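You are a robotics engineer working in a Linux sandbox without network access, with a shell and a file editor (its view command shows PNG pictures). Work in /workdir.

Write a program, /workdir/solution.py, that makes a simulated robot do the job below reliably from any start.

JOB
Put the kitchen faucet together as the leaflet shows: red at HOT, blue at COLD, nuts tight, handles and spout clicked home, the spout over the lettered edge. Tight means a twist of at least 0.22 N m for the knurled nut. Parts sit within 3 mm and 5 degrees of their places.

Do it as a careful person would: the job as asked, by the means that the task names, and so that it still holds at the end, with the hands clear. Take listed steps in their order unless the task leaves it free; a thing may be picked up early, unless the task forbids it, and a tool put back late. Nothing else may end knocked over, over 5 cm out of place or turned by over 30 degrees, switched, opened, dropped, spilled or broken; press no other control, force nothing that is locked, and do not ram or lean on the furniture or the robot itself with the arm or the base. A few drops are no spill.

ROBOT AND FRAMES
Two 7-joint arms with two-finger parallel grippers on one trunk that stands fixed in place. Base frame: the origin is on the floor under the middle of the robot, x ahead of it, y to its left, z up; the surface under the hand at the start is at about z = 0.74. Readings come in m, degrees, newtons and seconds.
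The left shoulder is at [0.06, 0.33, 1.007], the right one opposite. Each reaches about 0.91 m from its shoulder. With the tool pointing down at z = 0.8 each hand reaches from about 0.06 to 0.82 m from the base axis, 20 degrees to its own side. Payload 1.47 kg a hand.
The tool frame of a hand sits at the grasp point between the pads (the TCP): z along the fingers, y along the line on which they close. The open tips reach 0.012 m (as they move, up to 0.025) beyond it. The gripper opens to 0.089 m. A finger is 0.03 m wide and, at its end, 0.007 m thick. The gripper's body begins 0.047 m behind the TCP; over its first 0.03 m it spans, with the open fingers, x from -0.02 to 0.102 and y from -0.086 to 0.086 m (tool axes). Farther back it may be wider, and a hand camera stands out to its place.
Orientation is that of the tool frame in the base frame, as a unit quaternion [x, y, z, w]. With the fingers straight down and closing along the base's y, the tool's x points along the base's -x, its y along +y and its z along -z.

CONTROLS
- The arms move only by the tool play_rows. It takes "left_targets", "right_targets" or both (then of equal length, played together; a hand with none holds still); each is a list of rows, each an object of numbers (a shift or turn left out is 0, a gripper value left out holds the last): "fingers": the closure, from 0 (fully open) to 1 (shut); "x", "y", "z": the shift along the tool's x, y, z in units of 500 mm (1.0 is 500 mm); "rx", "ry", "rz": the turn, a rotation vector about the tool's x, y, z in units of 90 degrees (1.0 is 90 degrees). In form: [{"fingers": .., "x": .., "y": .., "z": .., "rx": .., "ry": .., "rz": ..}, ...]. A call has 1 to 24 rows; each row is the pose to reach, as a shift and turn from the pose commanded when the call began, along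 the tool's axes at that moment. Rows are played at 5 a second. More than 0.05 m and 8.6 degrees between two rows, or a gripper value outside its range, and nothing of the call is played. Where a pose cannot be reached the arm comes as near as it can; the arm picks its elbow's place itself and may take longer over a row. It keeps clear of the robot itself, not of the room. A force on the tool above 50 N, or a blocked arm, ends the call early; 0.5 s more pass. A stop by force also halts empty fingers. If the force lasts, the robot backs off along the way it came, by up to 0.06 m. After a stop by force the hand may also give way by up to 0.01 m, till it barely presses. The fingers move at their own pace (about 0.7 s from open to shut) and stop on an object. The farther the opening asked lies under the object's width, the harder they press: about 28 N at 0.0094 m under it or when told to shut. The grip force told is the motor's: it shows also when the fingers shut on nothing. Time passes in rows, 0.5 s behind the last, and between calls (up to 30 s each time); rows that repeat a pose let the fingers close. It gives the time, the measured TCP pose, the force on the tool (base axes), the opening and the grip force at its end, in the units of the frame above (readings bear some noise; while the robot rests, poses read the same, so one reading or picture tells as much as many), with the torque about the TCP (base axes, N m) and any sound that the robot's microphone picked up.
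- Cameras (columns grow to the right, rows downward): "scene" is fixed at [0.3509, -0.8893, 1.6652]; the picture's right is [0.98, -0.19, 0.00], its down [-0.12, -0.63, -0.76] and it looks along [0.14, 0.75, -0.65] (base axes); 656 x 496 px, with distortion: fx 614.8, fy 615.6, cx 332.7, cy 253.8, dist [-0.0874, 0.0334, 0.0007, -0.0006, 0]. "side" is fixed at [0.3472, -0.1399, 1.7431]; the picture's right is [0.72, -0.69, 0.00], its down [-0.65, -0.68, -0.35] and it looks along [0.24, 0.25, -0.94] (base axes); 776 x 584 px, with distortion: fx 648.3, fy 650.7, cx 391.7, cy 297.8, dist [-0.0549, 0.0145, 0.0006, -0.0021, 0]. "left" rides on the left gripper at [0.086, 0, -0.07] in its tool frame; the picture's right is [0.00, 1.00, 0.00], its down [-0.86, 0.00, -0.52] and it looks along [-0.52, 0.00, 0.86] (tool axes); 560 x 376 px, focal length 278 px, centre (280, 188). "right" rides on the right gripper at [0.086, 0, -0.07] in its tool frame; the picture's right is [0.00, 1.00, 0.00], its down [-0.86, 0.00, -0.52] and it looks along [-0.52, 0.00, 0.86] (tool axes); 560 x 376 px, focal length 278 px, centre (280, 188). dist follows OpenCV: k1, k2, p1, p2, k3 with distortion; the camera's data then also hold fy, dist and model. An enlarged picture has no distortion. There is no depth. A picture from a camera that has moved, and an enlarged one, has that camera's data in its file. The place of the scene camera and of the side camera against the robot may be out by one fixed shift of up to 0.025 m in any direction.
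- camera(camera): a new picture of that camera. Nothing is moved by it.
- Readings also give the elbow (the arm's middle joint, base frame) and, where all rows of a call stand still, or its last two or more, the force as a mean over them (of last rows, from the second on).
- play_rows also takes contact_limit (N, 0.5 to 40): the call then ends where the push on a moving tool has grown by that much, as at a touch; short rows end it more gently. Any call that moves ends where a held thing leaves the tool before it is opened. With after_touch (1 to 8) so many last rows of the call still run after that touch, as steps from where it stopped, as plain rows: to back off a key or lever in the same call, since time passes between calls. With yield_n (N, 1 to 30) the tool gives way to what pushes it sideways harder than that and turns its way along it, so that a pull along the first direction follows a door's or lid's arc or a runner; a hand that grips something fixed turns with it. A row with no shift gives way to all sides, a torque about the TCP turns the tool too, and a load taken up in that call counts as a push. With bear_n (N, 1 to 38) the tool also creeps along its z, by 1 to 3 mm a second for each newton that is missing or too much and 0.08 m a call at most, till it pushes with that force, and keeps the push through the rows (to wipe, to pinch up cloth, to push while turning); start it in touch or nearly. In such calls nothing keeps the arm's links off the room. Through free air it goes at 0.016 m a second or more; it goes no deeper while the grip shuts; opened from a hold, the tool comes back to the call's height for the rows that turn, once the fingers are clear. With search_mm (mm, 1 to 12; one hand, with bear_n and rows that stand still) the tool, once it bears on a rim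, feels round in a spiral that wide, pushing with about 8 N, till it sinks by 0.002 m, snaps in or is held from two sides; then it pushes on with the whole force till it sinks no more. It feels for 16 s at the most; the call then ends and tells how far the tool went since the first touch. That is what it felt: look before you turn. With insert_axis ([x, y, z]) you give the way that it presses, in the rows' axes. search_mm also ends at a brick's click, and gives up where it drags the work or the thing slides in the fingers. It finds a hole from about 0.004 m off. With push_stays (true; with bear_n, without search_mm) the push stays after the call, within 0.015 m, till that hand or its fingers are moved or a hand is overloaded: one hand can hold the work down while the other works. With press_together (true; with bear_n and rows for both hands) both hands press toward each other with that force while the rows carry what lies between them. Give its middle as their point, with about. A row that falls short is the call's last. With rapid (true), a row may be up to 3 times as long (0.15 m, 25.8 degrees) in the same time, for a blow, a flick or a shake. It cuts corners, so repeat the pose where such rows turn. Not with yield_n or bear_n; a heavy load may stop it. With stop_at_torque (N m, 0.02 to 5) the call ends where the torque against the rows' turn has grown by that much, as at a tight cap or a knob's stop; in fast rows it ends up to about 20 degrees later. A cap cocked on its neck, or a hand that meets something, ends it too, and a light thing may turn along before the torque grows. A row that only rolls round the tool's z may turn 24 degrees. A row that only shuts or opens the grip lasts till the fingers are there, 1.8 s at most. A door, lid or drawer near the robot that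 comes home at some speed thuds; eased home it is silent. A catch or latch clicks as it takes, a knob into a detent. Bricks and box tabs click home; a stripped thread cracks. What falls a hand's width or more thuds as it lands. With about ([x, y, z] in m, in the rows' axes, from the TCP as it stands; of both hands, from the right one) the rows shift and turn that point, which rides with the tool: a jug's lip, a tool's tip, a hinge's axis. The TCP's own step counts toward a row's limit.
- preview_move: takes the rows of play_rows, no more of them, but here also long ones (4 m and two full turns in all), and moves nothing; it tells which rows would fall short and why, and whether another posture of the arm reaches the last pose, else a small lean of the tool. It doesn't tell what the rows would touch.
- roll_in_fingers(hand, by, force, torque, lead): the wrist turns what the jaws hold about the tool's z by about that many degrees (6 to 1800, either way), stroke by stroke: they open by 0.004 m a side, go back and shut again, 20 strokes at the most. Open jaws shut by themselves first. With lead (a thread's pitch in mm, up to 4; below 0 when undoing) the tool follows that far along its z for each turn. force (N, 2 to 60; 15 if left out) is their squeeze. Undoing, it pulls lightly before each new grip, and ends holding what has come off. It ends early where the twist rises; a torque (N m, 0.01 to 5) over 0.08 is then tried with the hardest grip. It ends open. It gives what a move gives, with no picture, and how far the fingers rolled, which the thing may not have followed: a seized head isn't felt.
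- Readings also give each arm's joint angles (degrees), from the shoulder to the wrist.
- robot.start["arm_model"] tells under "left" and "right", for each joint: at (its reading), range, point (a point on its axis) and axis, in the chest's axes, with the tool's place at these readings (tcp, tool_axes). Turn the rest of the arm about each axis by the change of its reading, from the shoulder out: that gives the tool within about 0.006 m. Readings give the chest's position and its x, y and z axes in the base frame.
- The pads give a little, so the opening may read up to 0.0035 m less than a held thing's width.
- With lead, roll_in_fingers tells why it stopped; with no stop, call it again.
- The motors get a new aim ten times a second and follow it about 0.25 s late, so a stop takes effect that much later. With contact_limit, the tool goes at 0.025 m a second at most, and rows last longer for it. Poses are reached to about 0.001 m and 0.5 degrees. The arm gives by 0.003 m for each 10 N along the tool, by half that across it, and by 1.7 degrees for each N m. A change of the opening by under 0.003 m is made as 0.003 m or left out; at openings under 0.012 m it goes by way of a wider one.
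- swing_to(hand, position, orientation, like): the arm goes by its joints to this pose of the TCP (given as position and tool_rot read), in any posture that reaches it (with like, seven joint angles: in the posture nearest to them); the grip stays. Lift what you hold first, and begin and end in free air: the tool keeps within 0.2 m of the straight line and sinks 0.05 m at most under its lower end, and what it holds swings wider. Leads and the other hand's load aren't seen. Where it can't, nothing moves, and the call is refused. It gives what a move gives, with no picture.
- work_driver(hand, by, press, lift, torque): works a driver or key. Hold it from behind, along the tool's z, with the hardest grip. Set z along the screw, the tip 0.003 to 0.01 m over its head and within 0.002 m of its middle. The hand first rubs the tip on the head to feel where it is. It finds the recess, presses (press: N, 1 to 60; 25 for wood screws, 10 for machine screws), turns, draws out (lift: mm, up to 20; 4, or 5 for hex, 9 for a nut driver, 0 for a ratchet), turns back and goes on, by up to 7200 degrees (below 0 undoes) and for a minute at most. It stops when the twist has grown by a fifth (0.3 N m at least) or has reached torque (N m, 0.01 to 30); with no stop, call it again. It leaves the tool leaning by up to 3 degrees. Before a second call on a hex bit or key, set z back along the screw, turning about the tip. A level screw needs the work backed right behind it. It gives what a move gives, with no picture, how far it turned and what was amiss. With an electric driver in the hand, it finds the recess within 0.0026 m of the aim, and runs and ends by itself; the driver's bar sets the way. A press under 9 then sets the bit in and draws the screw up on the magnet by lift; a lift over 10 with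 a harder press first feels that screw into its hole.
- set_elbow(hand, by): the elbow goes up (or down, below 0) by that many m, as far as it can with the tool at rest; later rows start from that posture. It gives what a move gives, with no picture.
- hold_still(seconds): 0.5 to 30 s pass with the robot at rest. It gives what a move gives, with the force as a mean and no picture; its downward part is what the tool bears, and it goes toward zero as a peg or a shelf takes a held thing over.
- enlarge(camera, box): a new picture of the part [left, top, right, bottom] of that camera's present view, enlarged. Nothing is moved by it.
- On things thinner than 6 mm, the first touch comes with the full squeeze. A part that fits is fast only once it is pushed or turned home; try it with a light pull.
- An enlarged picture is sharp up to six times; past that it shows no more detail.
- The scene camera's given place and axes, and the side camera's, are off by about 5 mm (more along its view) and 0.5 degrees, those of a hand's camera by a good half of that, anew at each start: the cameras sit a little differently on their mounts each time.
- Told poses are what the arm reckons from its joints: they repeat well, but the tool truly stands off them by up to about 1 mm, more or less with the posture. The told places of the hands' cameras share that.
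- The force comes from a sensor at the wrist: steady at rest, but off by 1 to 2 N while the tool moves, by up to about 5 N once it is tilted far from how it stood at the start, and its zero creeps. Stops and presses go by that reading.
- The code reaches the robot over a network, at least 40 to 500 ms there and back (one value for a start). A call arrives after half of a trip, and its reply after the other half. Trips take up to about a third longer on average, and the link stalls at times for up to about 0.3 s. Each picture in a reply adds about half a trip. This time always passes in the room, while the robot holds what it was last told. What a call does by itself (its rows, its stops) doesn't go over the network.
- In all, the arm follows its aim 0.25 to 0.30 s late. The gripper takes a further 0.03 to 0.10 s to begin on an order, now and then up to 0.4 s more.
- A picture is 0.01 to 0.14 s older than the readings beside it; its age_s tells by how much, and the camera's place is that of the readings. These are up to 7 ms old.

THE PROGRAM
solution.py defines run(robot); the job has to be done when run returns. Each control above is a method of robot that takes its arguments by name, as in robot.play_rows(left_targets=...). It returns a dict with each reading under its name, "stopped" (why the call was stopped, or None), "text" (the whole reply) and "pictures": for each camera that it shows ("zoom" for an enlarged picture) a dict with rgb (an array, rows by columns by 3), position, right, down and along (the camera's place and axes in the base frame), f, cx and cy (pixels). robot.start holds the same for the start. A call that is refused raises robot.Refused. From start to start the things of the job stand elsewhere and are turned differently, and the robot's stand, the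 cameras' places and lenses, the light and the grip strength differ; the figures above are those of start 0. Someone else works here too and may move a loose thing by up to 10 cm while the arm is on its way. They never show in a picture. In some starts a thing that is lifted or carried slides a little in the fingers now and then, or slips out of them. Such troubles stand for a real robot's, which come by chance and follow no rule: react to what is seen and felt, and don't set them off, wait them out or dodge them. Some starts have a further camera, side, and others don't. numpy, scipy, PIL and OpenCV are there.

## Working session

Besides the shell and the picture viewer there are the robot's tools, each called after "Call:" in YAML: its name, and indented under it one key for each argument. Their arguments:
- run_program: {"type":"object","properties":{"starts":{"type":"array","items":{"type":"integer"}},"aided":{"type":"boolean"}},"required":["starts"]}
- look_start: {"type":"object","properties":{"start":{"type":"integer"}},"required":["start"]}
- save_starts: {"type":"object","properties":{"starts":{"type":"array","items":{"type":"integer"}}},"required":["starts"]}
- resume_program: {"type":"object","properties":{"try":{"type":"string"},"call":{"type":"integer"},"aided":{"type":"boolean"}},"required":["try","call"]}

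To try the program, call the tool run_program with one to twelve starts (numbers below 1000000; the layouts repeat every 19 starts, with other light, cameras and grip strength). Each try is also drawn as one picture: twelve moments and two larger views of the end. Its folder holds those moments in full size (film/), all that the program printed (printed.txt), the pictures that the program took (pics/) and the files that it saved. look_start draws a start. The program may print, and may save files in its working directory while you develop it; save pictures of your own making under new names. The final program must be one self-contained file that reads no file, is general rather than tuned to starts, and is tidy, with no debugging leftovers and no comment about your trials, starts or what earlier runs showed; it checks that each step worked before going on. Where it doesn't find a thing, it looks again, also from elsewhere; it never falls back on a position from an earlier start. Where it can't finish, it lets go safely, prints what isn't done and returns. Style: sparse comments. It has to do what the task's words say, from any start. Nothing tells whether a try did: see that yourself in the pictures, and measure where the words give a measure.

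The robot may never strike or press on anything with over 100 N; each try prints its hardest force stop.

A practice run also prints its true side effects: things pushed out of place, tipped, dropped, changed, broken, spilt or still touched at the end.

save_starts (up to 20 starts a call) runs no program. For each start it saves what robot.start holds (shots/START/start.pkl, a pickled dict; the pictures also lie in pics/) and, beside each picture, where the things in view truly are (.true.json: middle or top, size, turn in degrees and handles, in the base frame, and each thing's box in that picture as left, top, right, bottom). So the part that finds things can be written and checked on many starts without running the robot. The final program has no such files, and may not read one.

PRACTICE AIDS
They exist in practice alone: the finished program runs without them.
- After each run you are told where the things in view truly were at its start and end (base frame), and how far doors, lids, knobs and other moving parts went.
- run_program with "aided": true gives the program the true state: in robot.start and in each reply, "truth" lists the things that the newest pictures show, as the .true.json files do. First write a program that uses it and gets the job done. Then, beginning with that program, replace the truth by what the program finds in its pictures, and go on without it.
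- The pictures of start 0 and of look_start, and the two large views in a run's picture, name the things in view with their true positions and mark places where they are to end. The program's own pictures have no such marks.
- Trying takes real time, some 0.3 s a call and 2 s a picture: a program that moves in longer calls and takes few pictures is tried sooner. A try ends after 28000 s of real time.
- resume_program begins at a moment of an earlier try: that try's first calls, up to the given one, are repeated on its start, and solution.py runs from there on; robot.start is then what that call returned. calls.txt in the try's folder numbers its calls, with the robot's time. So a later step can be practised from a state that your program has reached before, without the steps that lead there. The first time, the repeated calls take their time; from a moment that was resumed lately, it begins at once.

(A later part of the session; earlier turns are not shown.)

```bash
cd /workdir; F='register\|  push\|rolled\|travel'; echo == 84; grep -v "$F" runs/035_start84/notes.txt | cut -c1-190 | tail -n 22; echo == 82; grep -v "$F" runs/035_start82/notes.txt | cut -c1-190 | tail -n 42; echo == 89;  grep -v "$F" runs/035_start89/notes.txt | cut -c1-190 | tail -n 16 | head -8; echo == 91; grep -v "register" runs/035_start91/notes.txt | cut -c1-250 | tail -n 22
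```

```text
== 84
DROPS [np.str_('cold handle'), np.str_('cold nut'), np.str_('spout'), np.str_('cold cartridge')]
   fixtures [  50.33 -225.34    0.  ] [  0.51 225.41   0.  ]
   take spout right 0.040 [0. 0. 0.] 47.673 45.000 [ 0.7  -0.3   0.74]
  confirm#0 spout s=0.17 d=[-1.15  0.17  0.  ] r=[ 0.    0.   -0.15] yaw -90.8 tilt 92.6 | true-fit [1.45 0.31 7.26] yaw -7.0 tilt 94
   gripped 0.018 0.018 27.9 [-0.1 -1.2  0.9]
DROPPED spout from [ 659.19 -316.7   909.47]
   TROUBLE the spout slipped out of the fingers
  search#1 spout s=0.00 d=[0. 0. 0.] r=[0. 0. 0.] yaw -92.4 tilt 92.1 | true-fit [  32.81   17.8  -154.67] yaw -12.0 tilt 94
  in place#2 spout s=0.01 d=[ 6.59 -1.55 -2.25] r=[11.37 -1.07 -3.96] yaw -96.4 tilt 92.4 | true-fit [  26.21   19.35 -152.42] yaw -12.0 tilt 94
  inspect#2 spout s=0.21 d=[  32.67   17.08 -155.63] r=[15.56 -2.33 -2.29] yaw -94.9 tilt 93.5 | true-fit [0.13 0.72 0.96] yaw -12.0 tilt 94
  overlook#3 spout s=0.00 d=[0. 0. 0.] r=[0. 0. 0.] yaw -92.4 tilt 92.1 | true-fit [  32.81   17.8  -154.67] yaw -12.0 tilt 94
  in place#4 spout s=0.03 d=[1.47 9.   0.13] r=[ 8.4  10.44  3.21] yaw -86.9 tilt 81.7 | true-fit [  31.34    8.8  -154.8 ] yaw -12.0 tilt 94
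  overlook#4 spout s=0.00 d=[0. 0. 0.] r=[0. 0. 0.] yaw -92.4 tilt 92.1 | true-fit [  32.81   17.8  -154.67] yaw -12.0 tilt 94
  in place#5 spout s=0.00 d=[-4.38  2.58 -1.36] r=[12.12  5.69  2.22] yaw -89.1 tilt 86.3 | true-fit [  37.19   15.22 -153.31] yaw -12.0 tilt 94
  overlook#5 spout s=0.00 d=[0. 0. 0.] r=[0. 0. 0.] yaw -92.4 tilt 92.1 | true-fit [  32.81   17.8  -154.67] yaw -12.0 tilt 94
  in place#6 spout s=0.02 d=[-1.9  -2.44  2.06] r=[ 2.57 13.76  0.33] yaw -88.3 tilt 78.3 | true-fit [  34.7    20.23 -156.73] yaw -12.0 tilt 94
== 82
  search#21 cold nut s=0.00 d=[0. 0. 0.] r=[0. 0. 0.] yaw 1.1 tilt 0.3 | true-fit [  6.06   0.1  -74.75] yaw -155.0 tilt 0
  in place#22 cold nut s=0.03 d=[ 11.23 -49.42 -58.34] r=[ 0.31  0.13 -0.01] yaw 1.1 tilt 0.0 | true-fit [ -5.18  49.52 -16.41] yaw -155.0 tilt 0
  inspect#22 cold nut s=0.44 d=[  5.82  -0.32 -76.58] r=[  0.33   0.08 -15.02] yaw -13.9 tilt 0.0 | true-fit [0.23 0.42 1.83] yaw -155.0 tilt 0
  inspect#23 cold nut s=0.21 d=[  5.92   0.02 -78.45] r=[-177.95   25.09   -0.26] yaw -17.2 tilt 180.0 | true-fit [0.14 0.08 3.7 ] yaw -155.0 tilt 0
  overlook#24 cold nut s=0.00 d=[0. 0. 0.] r=[0. 0. 0.] yaw 1.1 tilt 0.3 | true-fit [  6.06   0.1  -74.75] yaw -155.0 tilt 0
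  in place#25 cold nut s=0.04 d=[ 15.05 -59.79 -64.13] r=[0.31 0.13 0.21] yaw 1.3 tilt 0.0 | true-fit [ -8.99  59.89 -10.62] yaw -155.0 tilt 0
  inspect#25 cold nut s=0.38 d=[  6.09  -0.2  -76.72] r=[ 0.32  0.1  -7.91] yaw -6.8 tilt 0.0 | true-fit [-0.03  0.31  1.97] yaw -155.0 tilt 0
  inspect#26 cold nut s=0.05 d=[-267.7   565.84 -128.54] r=[55.14 87.43 85.88] yaw 114.3 tilt 90.0 | true-fit [ 284.76 -414.74   64.79] yaw 103.0 tilt 0
  inspect#27 cold nut s=0.03 d=[ -45.63 -117.53 -128.88] r=[ 67.46 -73.38 -74.27] yaw -96.0 tilt 90.0 | true-fit [ 51.69 117.63  54.13] yaw -155.0 tilt 0
  inspect#28 cold nut s=0.08 d=[  49.34  227.32 -126.92] r=[115.27   0.94  -0.6 ] yaw -0.2 tilt 115.0 | true-fit [-32.28 -76.22  63.17] yaw 103.0 tilt 0
  overlook#29 cold nut s=0.00 d=[0. 0. 0.] r=[0. 0. 0.] yaw 1.1 tilt 0.3 | true-fit [  6.06   0.1  -74.75] yaw -155.0 tilt 0
  in place#30 cold nut s=0.04 d=[ 21.01 -57.5  -67.24] r=[ 0.31  0.13 -0.07] yaw 1.0 tilt 0.0 | true-fit [-14.95  57.6   -7.51] yaw -155.0 tilt 0
  inspect#30 cold nut s=0.39 d=[  6.    -0.2  -76.87] r=[  0.33   0.08 -17.31] yaw -16.2 tilt 0.0 | true-fit [0.05 0.3  2.12] yaw -155.0 tilt 0
  inspect#31 cold nut s=0.06 d=[ 115.78   -6.81 -117.67] r=[-147.86   43.9    80.79] yaw -42.4 tilt 124.2 | true-fit [-109.72    6.91   42.91] yaw -155.0 tilt 0
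  inspect#32 cold nut s=0.18 d=[ -54.82   18.02 -125.68] r=[ 83.3  -95.25 -48.45] yaw -94.5 tilt 119.3 | true-fit [ 60.88 -17.91  50.93] yaw -155.0 tilt 0
   TROUBLE the cold nut needs another look before it can be gripped
  search#33 cold nut s=0.00 d=[0. 0. 0.] r=[0. 0. 0.] yaw -94.5 tilt 119.3 | true-fit [ 60.88 -17.91  50.93] yaw -155.0 tilt 0
  in place#34 cold nut s=0.11 d=[-0.38  2.09 -0.84] r=[ 0.03 -3.83 -0.21] yaw -95.2 tilt 123.2 | true-fit [ 61.26 -20.    51.77] yaw -155.0 tilt 0
  inspect#34 cold nut s=0.42 d=[ 60.57 -18.39  49.31] r=[-70.56 102.26  41.47] yaw -11.9 tilt 0.0 | true-fit [0.31 0.48 1.62] yaw -155.0 tilt 0
  inspect#35 cold nut s=0.02 d=[ 2.05 23.61 -1.69] r=[ 7.33 -4.09  3.3 ] yaw -91.4 tilt 123.3 | true-fit [ 58.83 -41.52  52.62] yaw -155.0 tilt 0
  inspect#36 cold nut s=0.17 d=[ 1.29 37.92 -5.34] r=[ 0.9  -3.4   1.56] yaw -93.3 tilt 122.7 | true-fit [ 59.59 -55.83  56.27] yaw -155.0 tilt 0
   TROUBLE the cold nut needs another look before it can be gripped
  search#37 cold nut s=0.00 d=[0. 0. 0.] r=[0. 0. 0.] yaw -93.3 tilt 122.7 | true-fit [ 59.59 -55.83  56.27] yaw -155.0 tilt 0
  in place#38 cold nut s=0.12 d=[1.62 0.08 0.04] r=[ 0.   0.  -1.9] yaw -95.2 tilt 122.7 | true-fit [ 57.97 -55.91  56.23] yaw -155.0 tilt 0
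  inspect#38 cold nut s=0.41 d=[ 59.31 -56.2   54.42] r=[-91.31  93.14  49.08] yaw 5.7 tilt 0.0 | true-fit [0.27 0.36 1.85] yaw -155.0 tilt 0
  inspect#39 cold nut s=0.03 d=[-212.07  -10.84    0.92] r=[  37.2    13.5  -110.12] yaw 154.7 tilt 90.0 | true-fit [271.66 -44.99  55.35] yaw -155.0 tilt 0
  inspect#40 cold nut s=0.09 d=[149.8   74.11   6.74] r=[  78.35  -39.64 -152.71] yaw 84.7 tilt 69.0 | true-fit [-79.21  21.06  60.53] yaw 103.0 tilt 0
  inspect#41 cold nut s=0.01 d=[-191.42   34.63    0.49] r=[ 9.58 78.12 -1.27] yaw -90.9 tilt 44.5 | true-fit [251.01 -90.46  55.78] yaw -155.0 tilt 0
  overlook#42 cold nut s=0.00 d=[0. 0. 0.] r=[0. 0. 0.] yaw -93.3 tilt 122.7 | true-fit [ 59.59 -55.83  56.27] yaw -155.0 tilt 0
  in place#43 cold nut s=0.04 d=[  66.48 -115.04   68.52] r=[ -1.78 122.72  -0.04] yaw -81.5 tilt 0.0 | true-fit [ -6.89  59.21 -12.25] yaw -155.0 tilt 0
  inspect#43 cold nut s=0.36 d=[ 59.52 -56.01  54.39] r=[-78.32 101.48  41.92] yaw -7.9 tilt 0.0 | true-fit [0.07 0.18 1.88] yaw -155.0 tilt 0
  inspect#44 cold nut s=0.03 d=[-206.12  489.32    3.91] r=[  43.27    4.66 -136.42] yaw 127.1 tilt 90.0 | true-fit [ 276.71 -394.15   63.36] yaw 103.0 tilt 0
  inspect#45 cold nut s=0.03 d=[-215.46  506.65    5.56] r=[-2.24 33.92 32.8 ] yaw -57.6 tilt 90.0 | true-fit [ 286.05 -411.48   61.72] yaw 103.0 tilt 0
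  inspect#46 cold nut s=0.20 d=[ 59.52 -56.26  52.18] r=[ 43.04 -45.31  77.56] yaw -11.5 tilt 180.0 | true-fit [0.07 0.43 4.09] yaw -155.0 tilt 0
  overlook#47 cold nut s=0.00 d=[0. 0. 0.] r=[0. 0. 0.] yaw -93.3 tilt 122.7 | true-fit [ 59.59 -55.83  56.27] yaw -155.0 tilt 0
  in place#48 cold nut s=0.08 d=[  75.54 -107.58   61.43] r=[ -1.87 122.72   0.01] yaw -81.5 tilt 0.0 | true-fit [-15.95  51.75  -5.16] yaw -155.0 tilt 0
  inspect#48 cold nut s=0.39 d=[ 59.47 -56.06  54.21] r=[-86.19  96.63  46.26] yaw 0.3 tilt 0.0 | true-fit [0.12 0.23 2.06] yaw -155.0 tilt 0
  inspect#49 cold nut s=0.09 d=[ 3.52 43.21  2.92] r=[-2.59  1.54 -3.2 ] yaw -96.3 tilt 121.2 | true-fit [67.07 51.95 64.35] yaw 103.0 tilt 0
  inspect#50 cold nut s=0.08 d=[ 3.84 13.86  3.24] r=[5.32 1.98 2.81] yaw -90.3 tilt 120.8 | true-fit [ 55.74 -69.69  53.03] yaw -155.0 tilt 0
  overlook#51 cold nut s=0.00 d=[0. 0. 0.] r=[0. 0. 0.] yaw -93.3 tilt 122.7 | true-fit [ 59.59 -55.83  56.27] yaw -155.0 tilt 0
  in place#52 cold nut s=0.03 d=[  69.18 -103.01   67.54] r=[ -1.91 122.72   0.03] yaw -81.4 tilt 0.0 | true-fit [ -9.59  47.17 -11.27] yaw -155.0 tilt 0
  inspect#52 cold nut s=0.39 d=[ 59.51 -56.11  54.54] r=[-87.35  95.87  46.89] yaw 1.5 tilt 0.0 | true-fit [0.08 0.27 1.74] yaw -155.0 tilt 0
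== 89
  confirm#19 cold cartridge s=0.51 d=[ 4.3  -0.99  0.  ] r=[0. 0. 0.] yaw 6.4 tilt 0.0 | true-fit [-0.21  1.43  0.  ] yaw -74.0 tilt 0
   gripped 0.010 0.010 28.2 [ 0.4  0.2 -0.1]
DROPPED cold cartridge from [734.41  52.94 889.2 ]
   TROUBLE the cold cartridge slipped out of the fingers
  search#20 cold cartridge s=0.00 d=[0. 0. 0.] r=[0. 0. 0.] yaw 2.5 tilt 0.3 | true-fit [  76.59  110.06 -135.2 ] yaw -167.0 tilt 82
  in place#21 cold cartridge s=0.12 d=[ -35.9  -125.95  -61.27] r=[ 0.29 -0.11 -0.08] yaw 2.5 tilt 0.0 | true-fit [112.5  236.01 -73.92] yaw -167.0 tilt 82
  inspect#21 cold cartridge s=0.25 d=[  77.86  109.59 -136.91] r=[ 83.03 -17.74  32.66] yaw 12.7 tilt 83.1 | true-fit [-1.27  0.47  1.71] yaw -167.0 tilt 82
   TROUBLE the cold cartridge needs another look before it can be gripped
== 91
     push [ 0.13  0.12 -0.2 ] [-1.33 -0.68  8.82] [-0.18  0.03  0.01] 0
     push [ 0.37  0.09 -0.2 ] [-2.53 -1.38 13.27] [-0.32  0.11  0.  ] 0
     push [ 0.72  0.22 -0.2 ] [-3.89 -1.7  17.59] [-0.33  0.21 -0.02] 0
     push [ 1.21  0.49 -0.3 ] [-2.98 -1.12 20.91] [-0.32  0.1  -0.01] 0
     push [ 1.31  0.51 -0.3 ] [-2.77 -0.84 24.47] [-0.34  0.12 -0.01] 0
     push [ 1.68  0.49 -0.4 ] [-1.66 -1.03 28.26] [-0.39  0.03  0.01] 0
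    [right play_rows t=2308 p=[ 650.  -110.2  872.5]]  | snap
     push [ 0.95  1.09 -2.2 ] [ 2.82  1.09 28.55] [-0.48 -0.28  0.18] 1
   vantage no clear way for the right hand
   vantage no clear way for the right hand
   vantage no clear way for the right hand
   vantage no clear way for the right hand
   no vantage right 150 4
   preview left 21 left hand would fall short: row 8, 9, 10, 11, 12, 13, 14, 15, 16 (row 8: the arm would meet the robot's body; short by 0.026 m and 0.0 degrees; another posture of the arm reaches the last pose)
   preview left 21 left hand would fall short: row 12, 13, 14, 15, 16, 17, 18, 19, 20, 21 (row 12: the arm would meet the robot's body; short by 0.004 m and 1.0 degrees; another posture of the arm reaches the last pose)
   travel left 5 [  9.7  -5.2   2.5 119.2  50.8  54.5  90.4] [ 12.15  -5.17   0.   119.33  50.8   54.26  90.38] 0.934 2350.200
  review#54 spout s=0.22 d=[0.18 0.22 0.21] r=[ 0.09  0.02 -0.59] yaw -0.7 tilt 0.1 | true-fit [-0.9  -0.18  0.47] yaw -91.0 tilt 0
   DONE spout 2350.200
   travel left 2 [ -9.3 -41.8 -14.7 137.5  -9.7  83.5 -79.3] [-30.33 -39.97   0.   137.56   0.    82.4  -90.3 ] 0.927 2365.600
   TROUBLE no clear way for the right hand
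   TROUBLE no clear way for the right hand
   TROUBLE no clear way for the right hand
```

```bash
cd /workdir && wc -l src/*.py && cat src/f_bench.py
```

```text
   111 src/a_geometry.py
   248 src/b_arm.py
   198 src/c_shapes.py
   460 src/d_vision.py
   343 src/e_parts.py
   369 src/f_bench.py
   211 src/g_plan.py
   429 src/h_job.py
  2369 total
# ---------------------------------------------------------------- the bench

# The camera's place from the middle of the work (ahead, outward, up) with the hand's yaw and pitch.
SURVEY = [(-0.14, 0.22, 0.33, 18, -3), (-0.22, 0.04, 0.35, 25, -8), (-0.06, 0.05, 0.35, 105, -12),
          (0.06, 0.12, 0.34, 165, -22), (0.06, 0.28, 0.30, 220, -18), (-0.08, 0.34, 0.32, 285, 0)]
WORKSPACE = np.array([0.35, -0.45, TABLE]), np.array([0.95, 0.45, TABLE + 0.1])


def room(balls, solids, table=True):
    """The least clearance of the balls; it is exact up to 0.02 m."""
    clear = (distance_to(solids, balls[:, :3], balls[:, 3] + 0.02) - balls[:, 3]).min()
    return min(clear, (balls[:, 2] - balls[:, 3]).min() - TABLE) if table else clear


def skin_balls(shape, pose):
    points = carry(pose, shape.skin[::max(1, len(shape.skin) // 200)])
    return np.c_[points, np.zeros(len(points))]


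def mounted(views, mounts):
    for view in views:
        view.set_mount(mounts[view.hand])
    return views


class Bench:
    """The two arms and what is known of the table: where things are and how to get round them."""

    def __init__(self, robot):
        self.robot, self.readings = robot, dict(robot.start)
        self.arms = [Arm(robot, self.readings, name) for name in SIDES]
        self.parts = make_parts()
        self.body = self.holder = self.known_table = None
        self.fixed, self.cloth = [], Balls(np.zeros((0, 4)))

    def other(self, arm):
        return self.arms[arm is self.arms[0]]

    def nearest_arms(self, point):
        return sorted(self.arms, key=lambda arm: np.linalg.norm(arm.shoulder - point))

    def solids(self, *without):
        return self.fixed + [(part.shape, part.pose) for part in self.parts if not (part.lost or part in without)]

    def obstacles(self, *without):
        """The solids, the cloth, and the space in which a lost part may be."""
        unsure = [(Shape([Block((-220, -220, 0), (220, 220, 100 + 1.3 * part.size / MM))]),
                   frame([*part.middle[:2], TABLE])) for part in self.parts if part.lost and part.pose is not None]
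        return self.solids(*without) + unsure + [(self.cloth, np.eye(4))]

    def faucet(self):
        """The body with what has been put on it, as a landmark."""
        pieces = [Placed(part.shape, inverse(self.body) @ part.pose) for part in self.parts if part.done]
        return Shape([Placed(BODY, np.eye(4)), *pieces]), self.body

    def keep_off(self, arm):
        """The other arm, with the distance that the robot keeps from itself."""
        return [(Balls(self.other(arm).balls() + (0, 0, 0, 0.025)), np.eye(4))]

    def low_way(self, arm, start, end, back, is_clear):
        """Postures that draw the load back by that much and then carry it no higher than it takes."""
        hands = [arm.forward(joints)[0] for joints in np.linspace(start, end, 13)]
        loads = np.array([carry(hand @ arm.held, arm.load.shape.middle) for hand in hands])
        line = np.linspace(loads[0], loads[-1], 13) - np.outer(1 - np.linspace(0, 1, 13) ** 6, back * EX)

        def posture(k, height):
            return arm.solve(arm.within_reach(shifted(hands[k], (*line[k, :2], height) - loads[k])))

        def least_height(k):
            for height in (line[:, 2].min() if k else line[0, 2]) + np.arange(0, 0.2, 0.01):
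                joints = posture(k, height)
                if joints is None or is_clear(joints, 0.018 + 0.15 * arm.load.size):
                    break
            return height

        heights = maximum_filter1d([*map(least_height, range(12)), line[12, 2]], 3)
        heights = np.minimum(np.maximum.accumulate(heights), np.maximum.accumulate(heights[::-1])[::-1])
        return round(heights.max() / 0.04), [posture(k, height) for k, height in enumerate(heights)]

    def routes(self, arm, goal, clearance):
        """Clear ways to the goal as lists of postures, the low and roomy ones first."""
        start, end = arm.read("joint angles"), arm.solve(goal)
        if end is None:
            raise Trouble(f"the {arm.name} hand cannot reach where it should go")
        ends = [(clearance(joints), arm.forward(joints)[0][:3, 3]) for joints in (start, end)]

        def is_clear(joints, wanted):
            place = arm.forward(joints)[0][:3, 3]
            return clearance(joints) > min(wanted, *(at - 0.003 + 0.15 * np.linalg.norm(place - there)
                                                     for at, there in ends))

        def ways():
            lows = [self.low_way(arm, start, end, back, is_clear) for back in (0, 0.03, 0.06) if arm.load]
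            for _, way in sorted(lows, key=lambda low: low[0]):
                yield 0.014, way
            for wanted, rise in product((0.035, 0.014), (None, 0, 0.04, 0.09, 0.15)):
                height = 0 if rise is None else max(arm.aim[2, 3], goal[2, 3]) + rise
                yield wanted, [arm.solve(arm.within_reach(shifted(pose, (height - pose[2, 3]) * EZ)))
                               for pose in (arm.aim, goal) if height - pose[2, 3] > 0.005]
            for _ in range(80):
                above = [arm.solve(arm.within_reach(shifted(backed(pose, RANDOM.uniform(0, 0.08)),
                                                            RANDOM.uniform((-0.1, -0.08, 0), (0.04, 0.08, 0.15)))))
                         for pose in (arm.aim, goal)]
                if all(joints is not None for joints in above):
                    middle = np.mean(above, axis=0) + RANDOM.normal(size=7) * (15, 15, 0, 15, 15, 15, 0)
                    yield 0.014, [above[0], middle, above[1]]

        for wanted, way in ways():
            if all(joints is not None for joints in way) and all(
                    is_clear(joints, wanted) for joints in arm.sweep([start, *way, end], 0.018)):
                yield [start, *way, end]

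    def legs(self, arm, way, clearance):
        """The poses of a way, closer together at its ends and near things, cut into calls."""
        postures, index, poses = arm.sweep(way, 0.0025), 0, []
        while index < len(postures):
            pace = min(4 + min(index, len(postures) - index) / 4, 1 + 160 * clearance(postures[index]))
            index += int(np.clip(pace, 3, 12 if arm.load else 14))
            poses.append(arm.forward(postures[min(index, len(postures)) - 1])[0])
        return [poses[first:first + 21] for first in range(0, len(poses), 21)]

    def travel(self, arm, goal, width=None):
        """Goes through free air; the jaws go to the width on the way, if one is given."""
        obstacles, widest = self.obstacles(arm.load) + self.keep_off(arm), max(arm.width, width or 0)

        def clearance(joints):
            pose = arm.forward(joints)[0]
            balls = [hand_balls(pose, widest), arm.link_balls(joints)]
            if arm.load:
                balls.append(skin_balls(arm.load.shape, pose @ arm.held))
            return room(np.vstack(balls), obstacles)

        arm.raise_elbow()
        ways = self.routes(arm, goal, clearance)
        for _ in range(16):
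            way = next(ways, None)
            if way is None:
                break
            for leg in self.legs(arm, way, clearance):
                if not arm.can_follow(leg):
                    break
                if arm.follow(leg, width):
                    self.doubt(arm)
                    raise Trouble(f"the {arm.name} hand was stopped on its way")
                if gap(arm.pose, leg[-1])[0] > 0.008 or gap(arm.pose, leg[-1])[1] > 3:
                    note("short", arm.name, arm.readings["text"][-300:], gap(arm.pose, leg[-1]))
                    raise Trouble(f"the {arm.name} hand fell short")
                arm.raise_elbow()
                ways = self.routes(arm, goal, clearance)
            else:
                note("travel", arm.name, len(way), arm.read("joint angles"), arm.solve(goal), gap(arm.pose, goal)[0] / MM, self.readings["clock"])
                return
        raise Trouble(f"no clear way for the {arm.name} hand")

    def doubt(self, arm):
        """After a bump, a loose part near the hand may be elsewhere than was thought."""
        for part in self.parts:
            if not (part.lost or part.done or part is arm.load):
                part.lost = room(hand_balls(arm.pose, arm.width), [(part.shape, part.pose)], False) < 0.04

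    def parked(self, arm):
        return frame((0.3, arm.side * 0.47, 1.05), hand_axes(arm.side * 120))

    def park(self, arm):
        """Takes an arm out of the way; if that fails, the other one goes first."""
        other = self.other(arm)
        try:
            self.go_aside(arm)
        except Trouble:
            if other.load:
                raise
            self.go_aside(other)
            self.go_aside(arm)

    def go_aside(self, arm):
        if gap(arm.pose, self.parked(arm))[0] > 0.02:
            self.travel(arm, self.parked(arm), 0)

    def view(self, arm, picture):
        view = View(picture, arm.name, arm.mount)
        view.hide(np.vstack([hand_balls(arm.pose, arm.width), self.other(arm).balls()]))
        return view

    def enlarged(self, arm, left, top, scale):
        box = [float(value) for value in (left, top, left + 560 * scale, top + 376 * scale)]
        return arm.call("enlarge", camera=arm.name, box=box)["pictures"]["zoom"]

    def look_wide(self, arm):
        """The hand camera's whole view at twice its size."""
        tiles = [[self.enlarged(arm, left, top, 0.5) for left in (0, 280)] for top in (0, 188)]
        rgb = np.vstack([np.hstack([tile["rgb"] for tile in row]) for row in tiles])
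        return self.view(arm, {**tiles[0][0], "rgb": rgb})

    def look_at(self, arm, point, radius):
        x, y, depth = carry(inverse(arm.pose @ CAMERA), point)
        scale = float(np.clip(278 * radius / max(depth, 0.01) / 188, 1 / 6, 1))
        corner = 278 * np.array([x, y]) / max(depth, 0.01) + np.array([280, 188]) * (1 - scale)
        return self.view(arm, self.enlarged(arm, *np.clip(corner, 0, np.array([560, 376]) * (1 - scale)), scale))

    def take_vantage(self, arm, points, radius, seen_from, part, slant):
        """Brings a camera where it sees the points of a part well, from another side than before."""
        other, middle = [(Balls(self.other(arm).balls()), np.eye(4))], np.mean(points, axis=0)
        options = []
        for yaw, off, farther in product(range(0, 360, 15), (-25, -12, 0, 12), (0, 0.07, 0.15, 0.25)):
            rotation = hand_axes(yaw, slant + off - 22)
            eye = middle - (0.14 + min(1.2 * radius, 0.16) + farther) * hand_axes(yaw, slant + off)[:, 2]
            pose = frame(eye - rotation @ CAMERA[:3, 3], rotation)
            if np.linalg.norm(backed(pose, 0.247)[:3, 3] - arm.shoulder) < 0.715:
                sights = np.vstack([np.linspace(point + 0.03 * unit(eye - point), eye, 16) for point in points])
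                hidden = distance_to(self.solids(part) + other, sights).reshape(-1, 16).min(1) < 0.008
                alike = max([abs(unit(eye - middle) @ unit(before - middle)) for before in seen_from], default=0)
                if alike < 0.95 and not hidden.all():
                    options.append((3 * (alike ** 2 + hidden.sum()) + 4 * farther + abs(off) / 40
                                    + gap(pose, arm.pose)[0], pose))
        obstacles, tries = self.obstacles() + self.keep_off(arm), 0
        for _, pose in sorted(options, key=lambda option: option[0]):
            joints = arm.solve(pose, 0.01)
            if joints is None or tries == 4:
                continue
            if room(np.vstack([hand_balls(pose, 0), arm.link_balls(joints)]) + (0, 0, 0, 0.025), obstacles) > 0.015:
                try:
                    self.travel(arm, pose, 0)
                    return True
                except Trouble as trouble:
                    note("vantage", trouble)
                    tries += 1
        note("no vantage", arm.name, len(options), tries)
        return False

    def overlook(self, centre):
        views = []
        for arm in self.arms:
            self.park(self.other(arm))
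            for ahead, outward, up, yaw, pitch in SURVEY:
                eye = np.array([centre[0] + ahead, centre[1] + arm.side * outward, TABLE + up])
                rotation = hand_axes(heading(eye - arm.shoulder) + arm.side * yaw, pitch)
                try:
                    self.travel(arm, arm.within_reach(frame(eye - rotation @ CAMERA[:3, 3], rotation)), 0)
                except Trouble:
                    continue
                views.append(self.look_wide(arm))
        return views

    def region(self, wider=0.0):
        centre = self.body[:3, 3]
        return np.array([WORKSPACE[0][0], centre[1] - 0.44 - wider, TABLE]), centre + (0.27, 0.44 + wider, 0)

    def survey(self):
        """Finds the body, calibrates the hand cameras on the way, and then finds everything else."""
        first = [self.view(arm, self.robot.start["pictures"][arm.name]) for arm in self.arms]
        centre = find_body(first, *WORKSPACE)[:3, 3]
        for arm in self.arms:
            if gap(arm.pose, self.parked(arm))[0] > 0.02:
                arm.swing(self.parked(arm))
        for _ in range(3):
            views = self.overlook(np.clip(centre, (0.55, -0.25, 0), (0.75, 0.25, 1)))
            mounts, points = calibrate(views)
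            body = fit(BODY, find_body(mounted(views, mounts), *WORKSPACE), views, LYING, (5, 4, 3, *FINE))[0]
            mounts = refit_mounts(mounts, body, views)
            body, support = fit(BODY, body, mounted(views, mounts), LYING)
            if support > SURE and np.linalg.norm(body[:3, 3] - centre) < 0.08:
                break
            centre = body[:3, 3] if support > SURE else RANDOM.uniform(*WORKSPACE)
        if support < SURE:
            raise Trouble("the faucet body was not found")
        for arm in self.arms:
            arm.mount = mounts[arm.name]
        self.body = body
        views = self.registered(views)
        low, high = self.region()
        self.cloth = find_cloth(views, low, high)
        self.fixed = [(BODY, self.body), *find_leaflet(points, [(BODY, self.body)])]
        fixtures = find_fixtures((HOLDER, RACK), views, low, high, [*self.fixed, (self.cloth, np.eye(4))])
        note("fixtures", *[(inverse(self.body) @ pose)[:3, 3] / MM for pose in fixtures.values()])
        if HOLDER not in fixtures:
            raise Trouble("the spout's holder was not found")
        self.holder = fixtures[HOLDER]
        self.fixed += fixtures.items()
        find_parts(self.parts, views, low, high, self.fixed)
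        self.map_table()
        return True

    def map_table(self):
        """The table surely reaches as far as the things that lie on it."""
        points = np.vstack([carry(pose, shape.skin) for shape, pose in self.solids()] + [self.cloth.balls[:, :3]])
        self.known_table = ConvexHull(points[abs(points[:, 2] - TABLE - 0.015) < 0.02, :2]).equations

    def overhang(self, points):
        """How far the points lie beyond that."""
        return (points[..., :2] @ self.known_table[:, :2].T + self.known_table[:, 2]).max(-1)

    def pictures_of(self, part, point, radius, count, look):
        """Up to that many pictures of a point from different sides, by the nearer hand first."""
        views = []
        while distance_to(self.solids(), point[None])[0] < 0.015:
            point = point + 0.005 * EZ
        for arm in self.nearest_arms(point):
            if len(views) < 2:
                self.park(self.other(arm))
                while len(views) < count and self.take_vantage(
                        arm, [point], radius, [view.eye for view in views], part, 28):
                    views.append(look(arm))
        return views

    def find(self, part):
        """Looks for a lost part near where it was last, and then all over the table."""
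        if part.pose is not None:
            near, span = np.array([*part.middle[:2], TABLE]), 0.16 + part.size
            views = self.registered(self.pictures_of(part, near + 0.03 * EZ, span, 4, self.look_wide))
            note("search", part, part.pose, 0.0, views)
            if views and self.found_in(part, views, near - (span, span, 0), near + span):
                return
        for shift in (0, 0.06, 0.1):
            views = self.registered(self.overlook(self.body[:3, 3] + RANDOM.uniform(-shift, shift, 3)))
            note("overlook", part, part.pose, 0.0, views)
            if self.found_in(part, views, *self.region(0.12)):
                return
        raise Hopeless(f"the {part.name} is nowhere to be seen")

    def found_in(self, part, views, low, high):
        """Searches the pictures, and takes a closer look at what they suggest."""
        others = self.solids()
        novel = [view.discounting(others) for view in views]
        if part.pose is not None and self.found_in_place(part, views, novel):
            return True
        for guess in find_fallen(part, novel, low, high, others)[:4]:
            middle = carry(guess, part.shape.middle)
            close = self.pictures_of(part, middle, part.size + 0.06, 3, lambda arm: self.look_at(
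                arm, middle, part.size + 0.02).discounting(others)) or novel
            pose, support = (fit_spout(guess, close, others) if part.shape is SPOUT
                             else fit_placed(part, [guess], close, others, 0.05))
            note("inspect", part, pose, support, close)
            if self.accept(part, pose, support - 0.05, close):
                return True
        return False

    def accept(self, part, pose, support, views):
        if support > SURE and has_colour(part, pose, views) and is_vacant(part, pose, self.solids()):
            part.pose, part.lost = on_table(part, pose), False
        return not part.lost

    def found_in_place(self, part, views, novel):
        """Tries the places where a part is likeliest: where it was, on the table below, and on its seat."""
        seat, others = part.nearest_turn(self.body @ part.seat, part.pose), self.solids()
        if part.shape is SPOUT:
            fits = [fit_spout(part.pose, views, others)]
            fits += [fit_plugged(frame(at[:3, 3], upright(part.pose, 0)[:3, :3]), views, others)
                     for at in (seat, self.holder) if gap(at, part.pose)[0] < 0.06]
        else:
            fits = [fit_placed(part, [start], novel, others, 0.05) for start in (part.pose, upright(part.pose, TABLE))]
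            fits += [fit_placed(part, [shifted(seat, rise * EZ)], views, others) for rise in {0, part.tight}]
        pose, support = best_of(fits)
        note("in place", part, pose, support, [])
        return self.accept(part, pose, support - (0.05 if part.shape in (PLATE, SPOUT) else 0.08), views)

    def register(self, view, landmark):
        """Shifts a view so that it shows a fixture where that is known to be."""
        shape, pose = landmark
        others = [(part.shape, part.pose) for part in self.parts if not (part.lost or part.done)]
        seen, support = fit(shape, pose, [view], (3, 3, 0, 0, 0, 0), others=others, pivot=view.pose)
        note("register", view.hand, (seen - pose)[:3, 3] / MM, support)
        if support > 0.07 and gap(seen, pose)[0] < 0.005:
            view.set_mount(inverse(view.told) @ shifted(view.pose, pose[:3, 3] - seen[:3, 3]))
        return view

    def registered(self, views):
        return [self.register(view, self.faucet()) for view in views]
```

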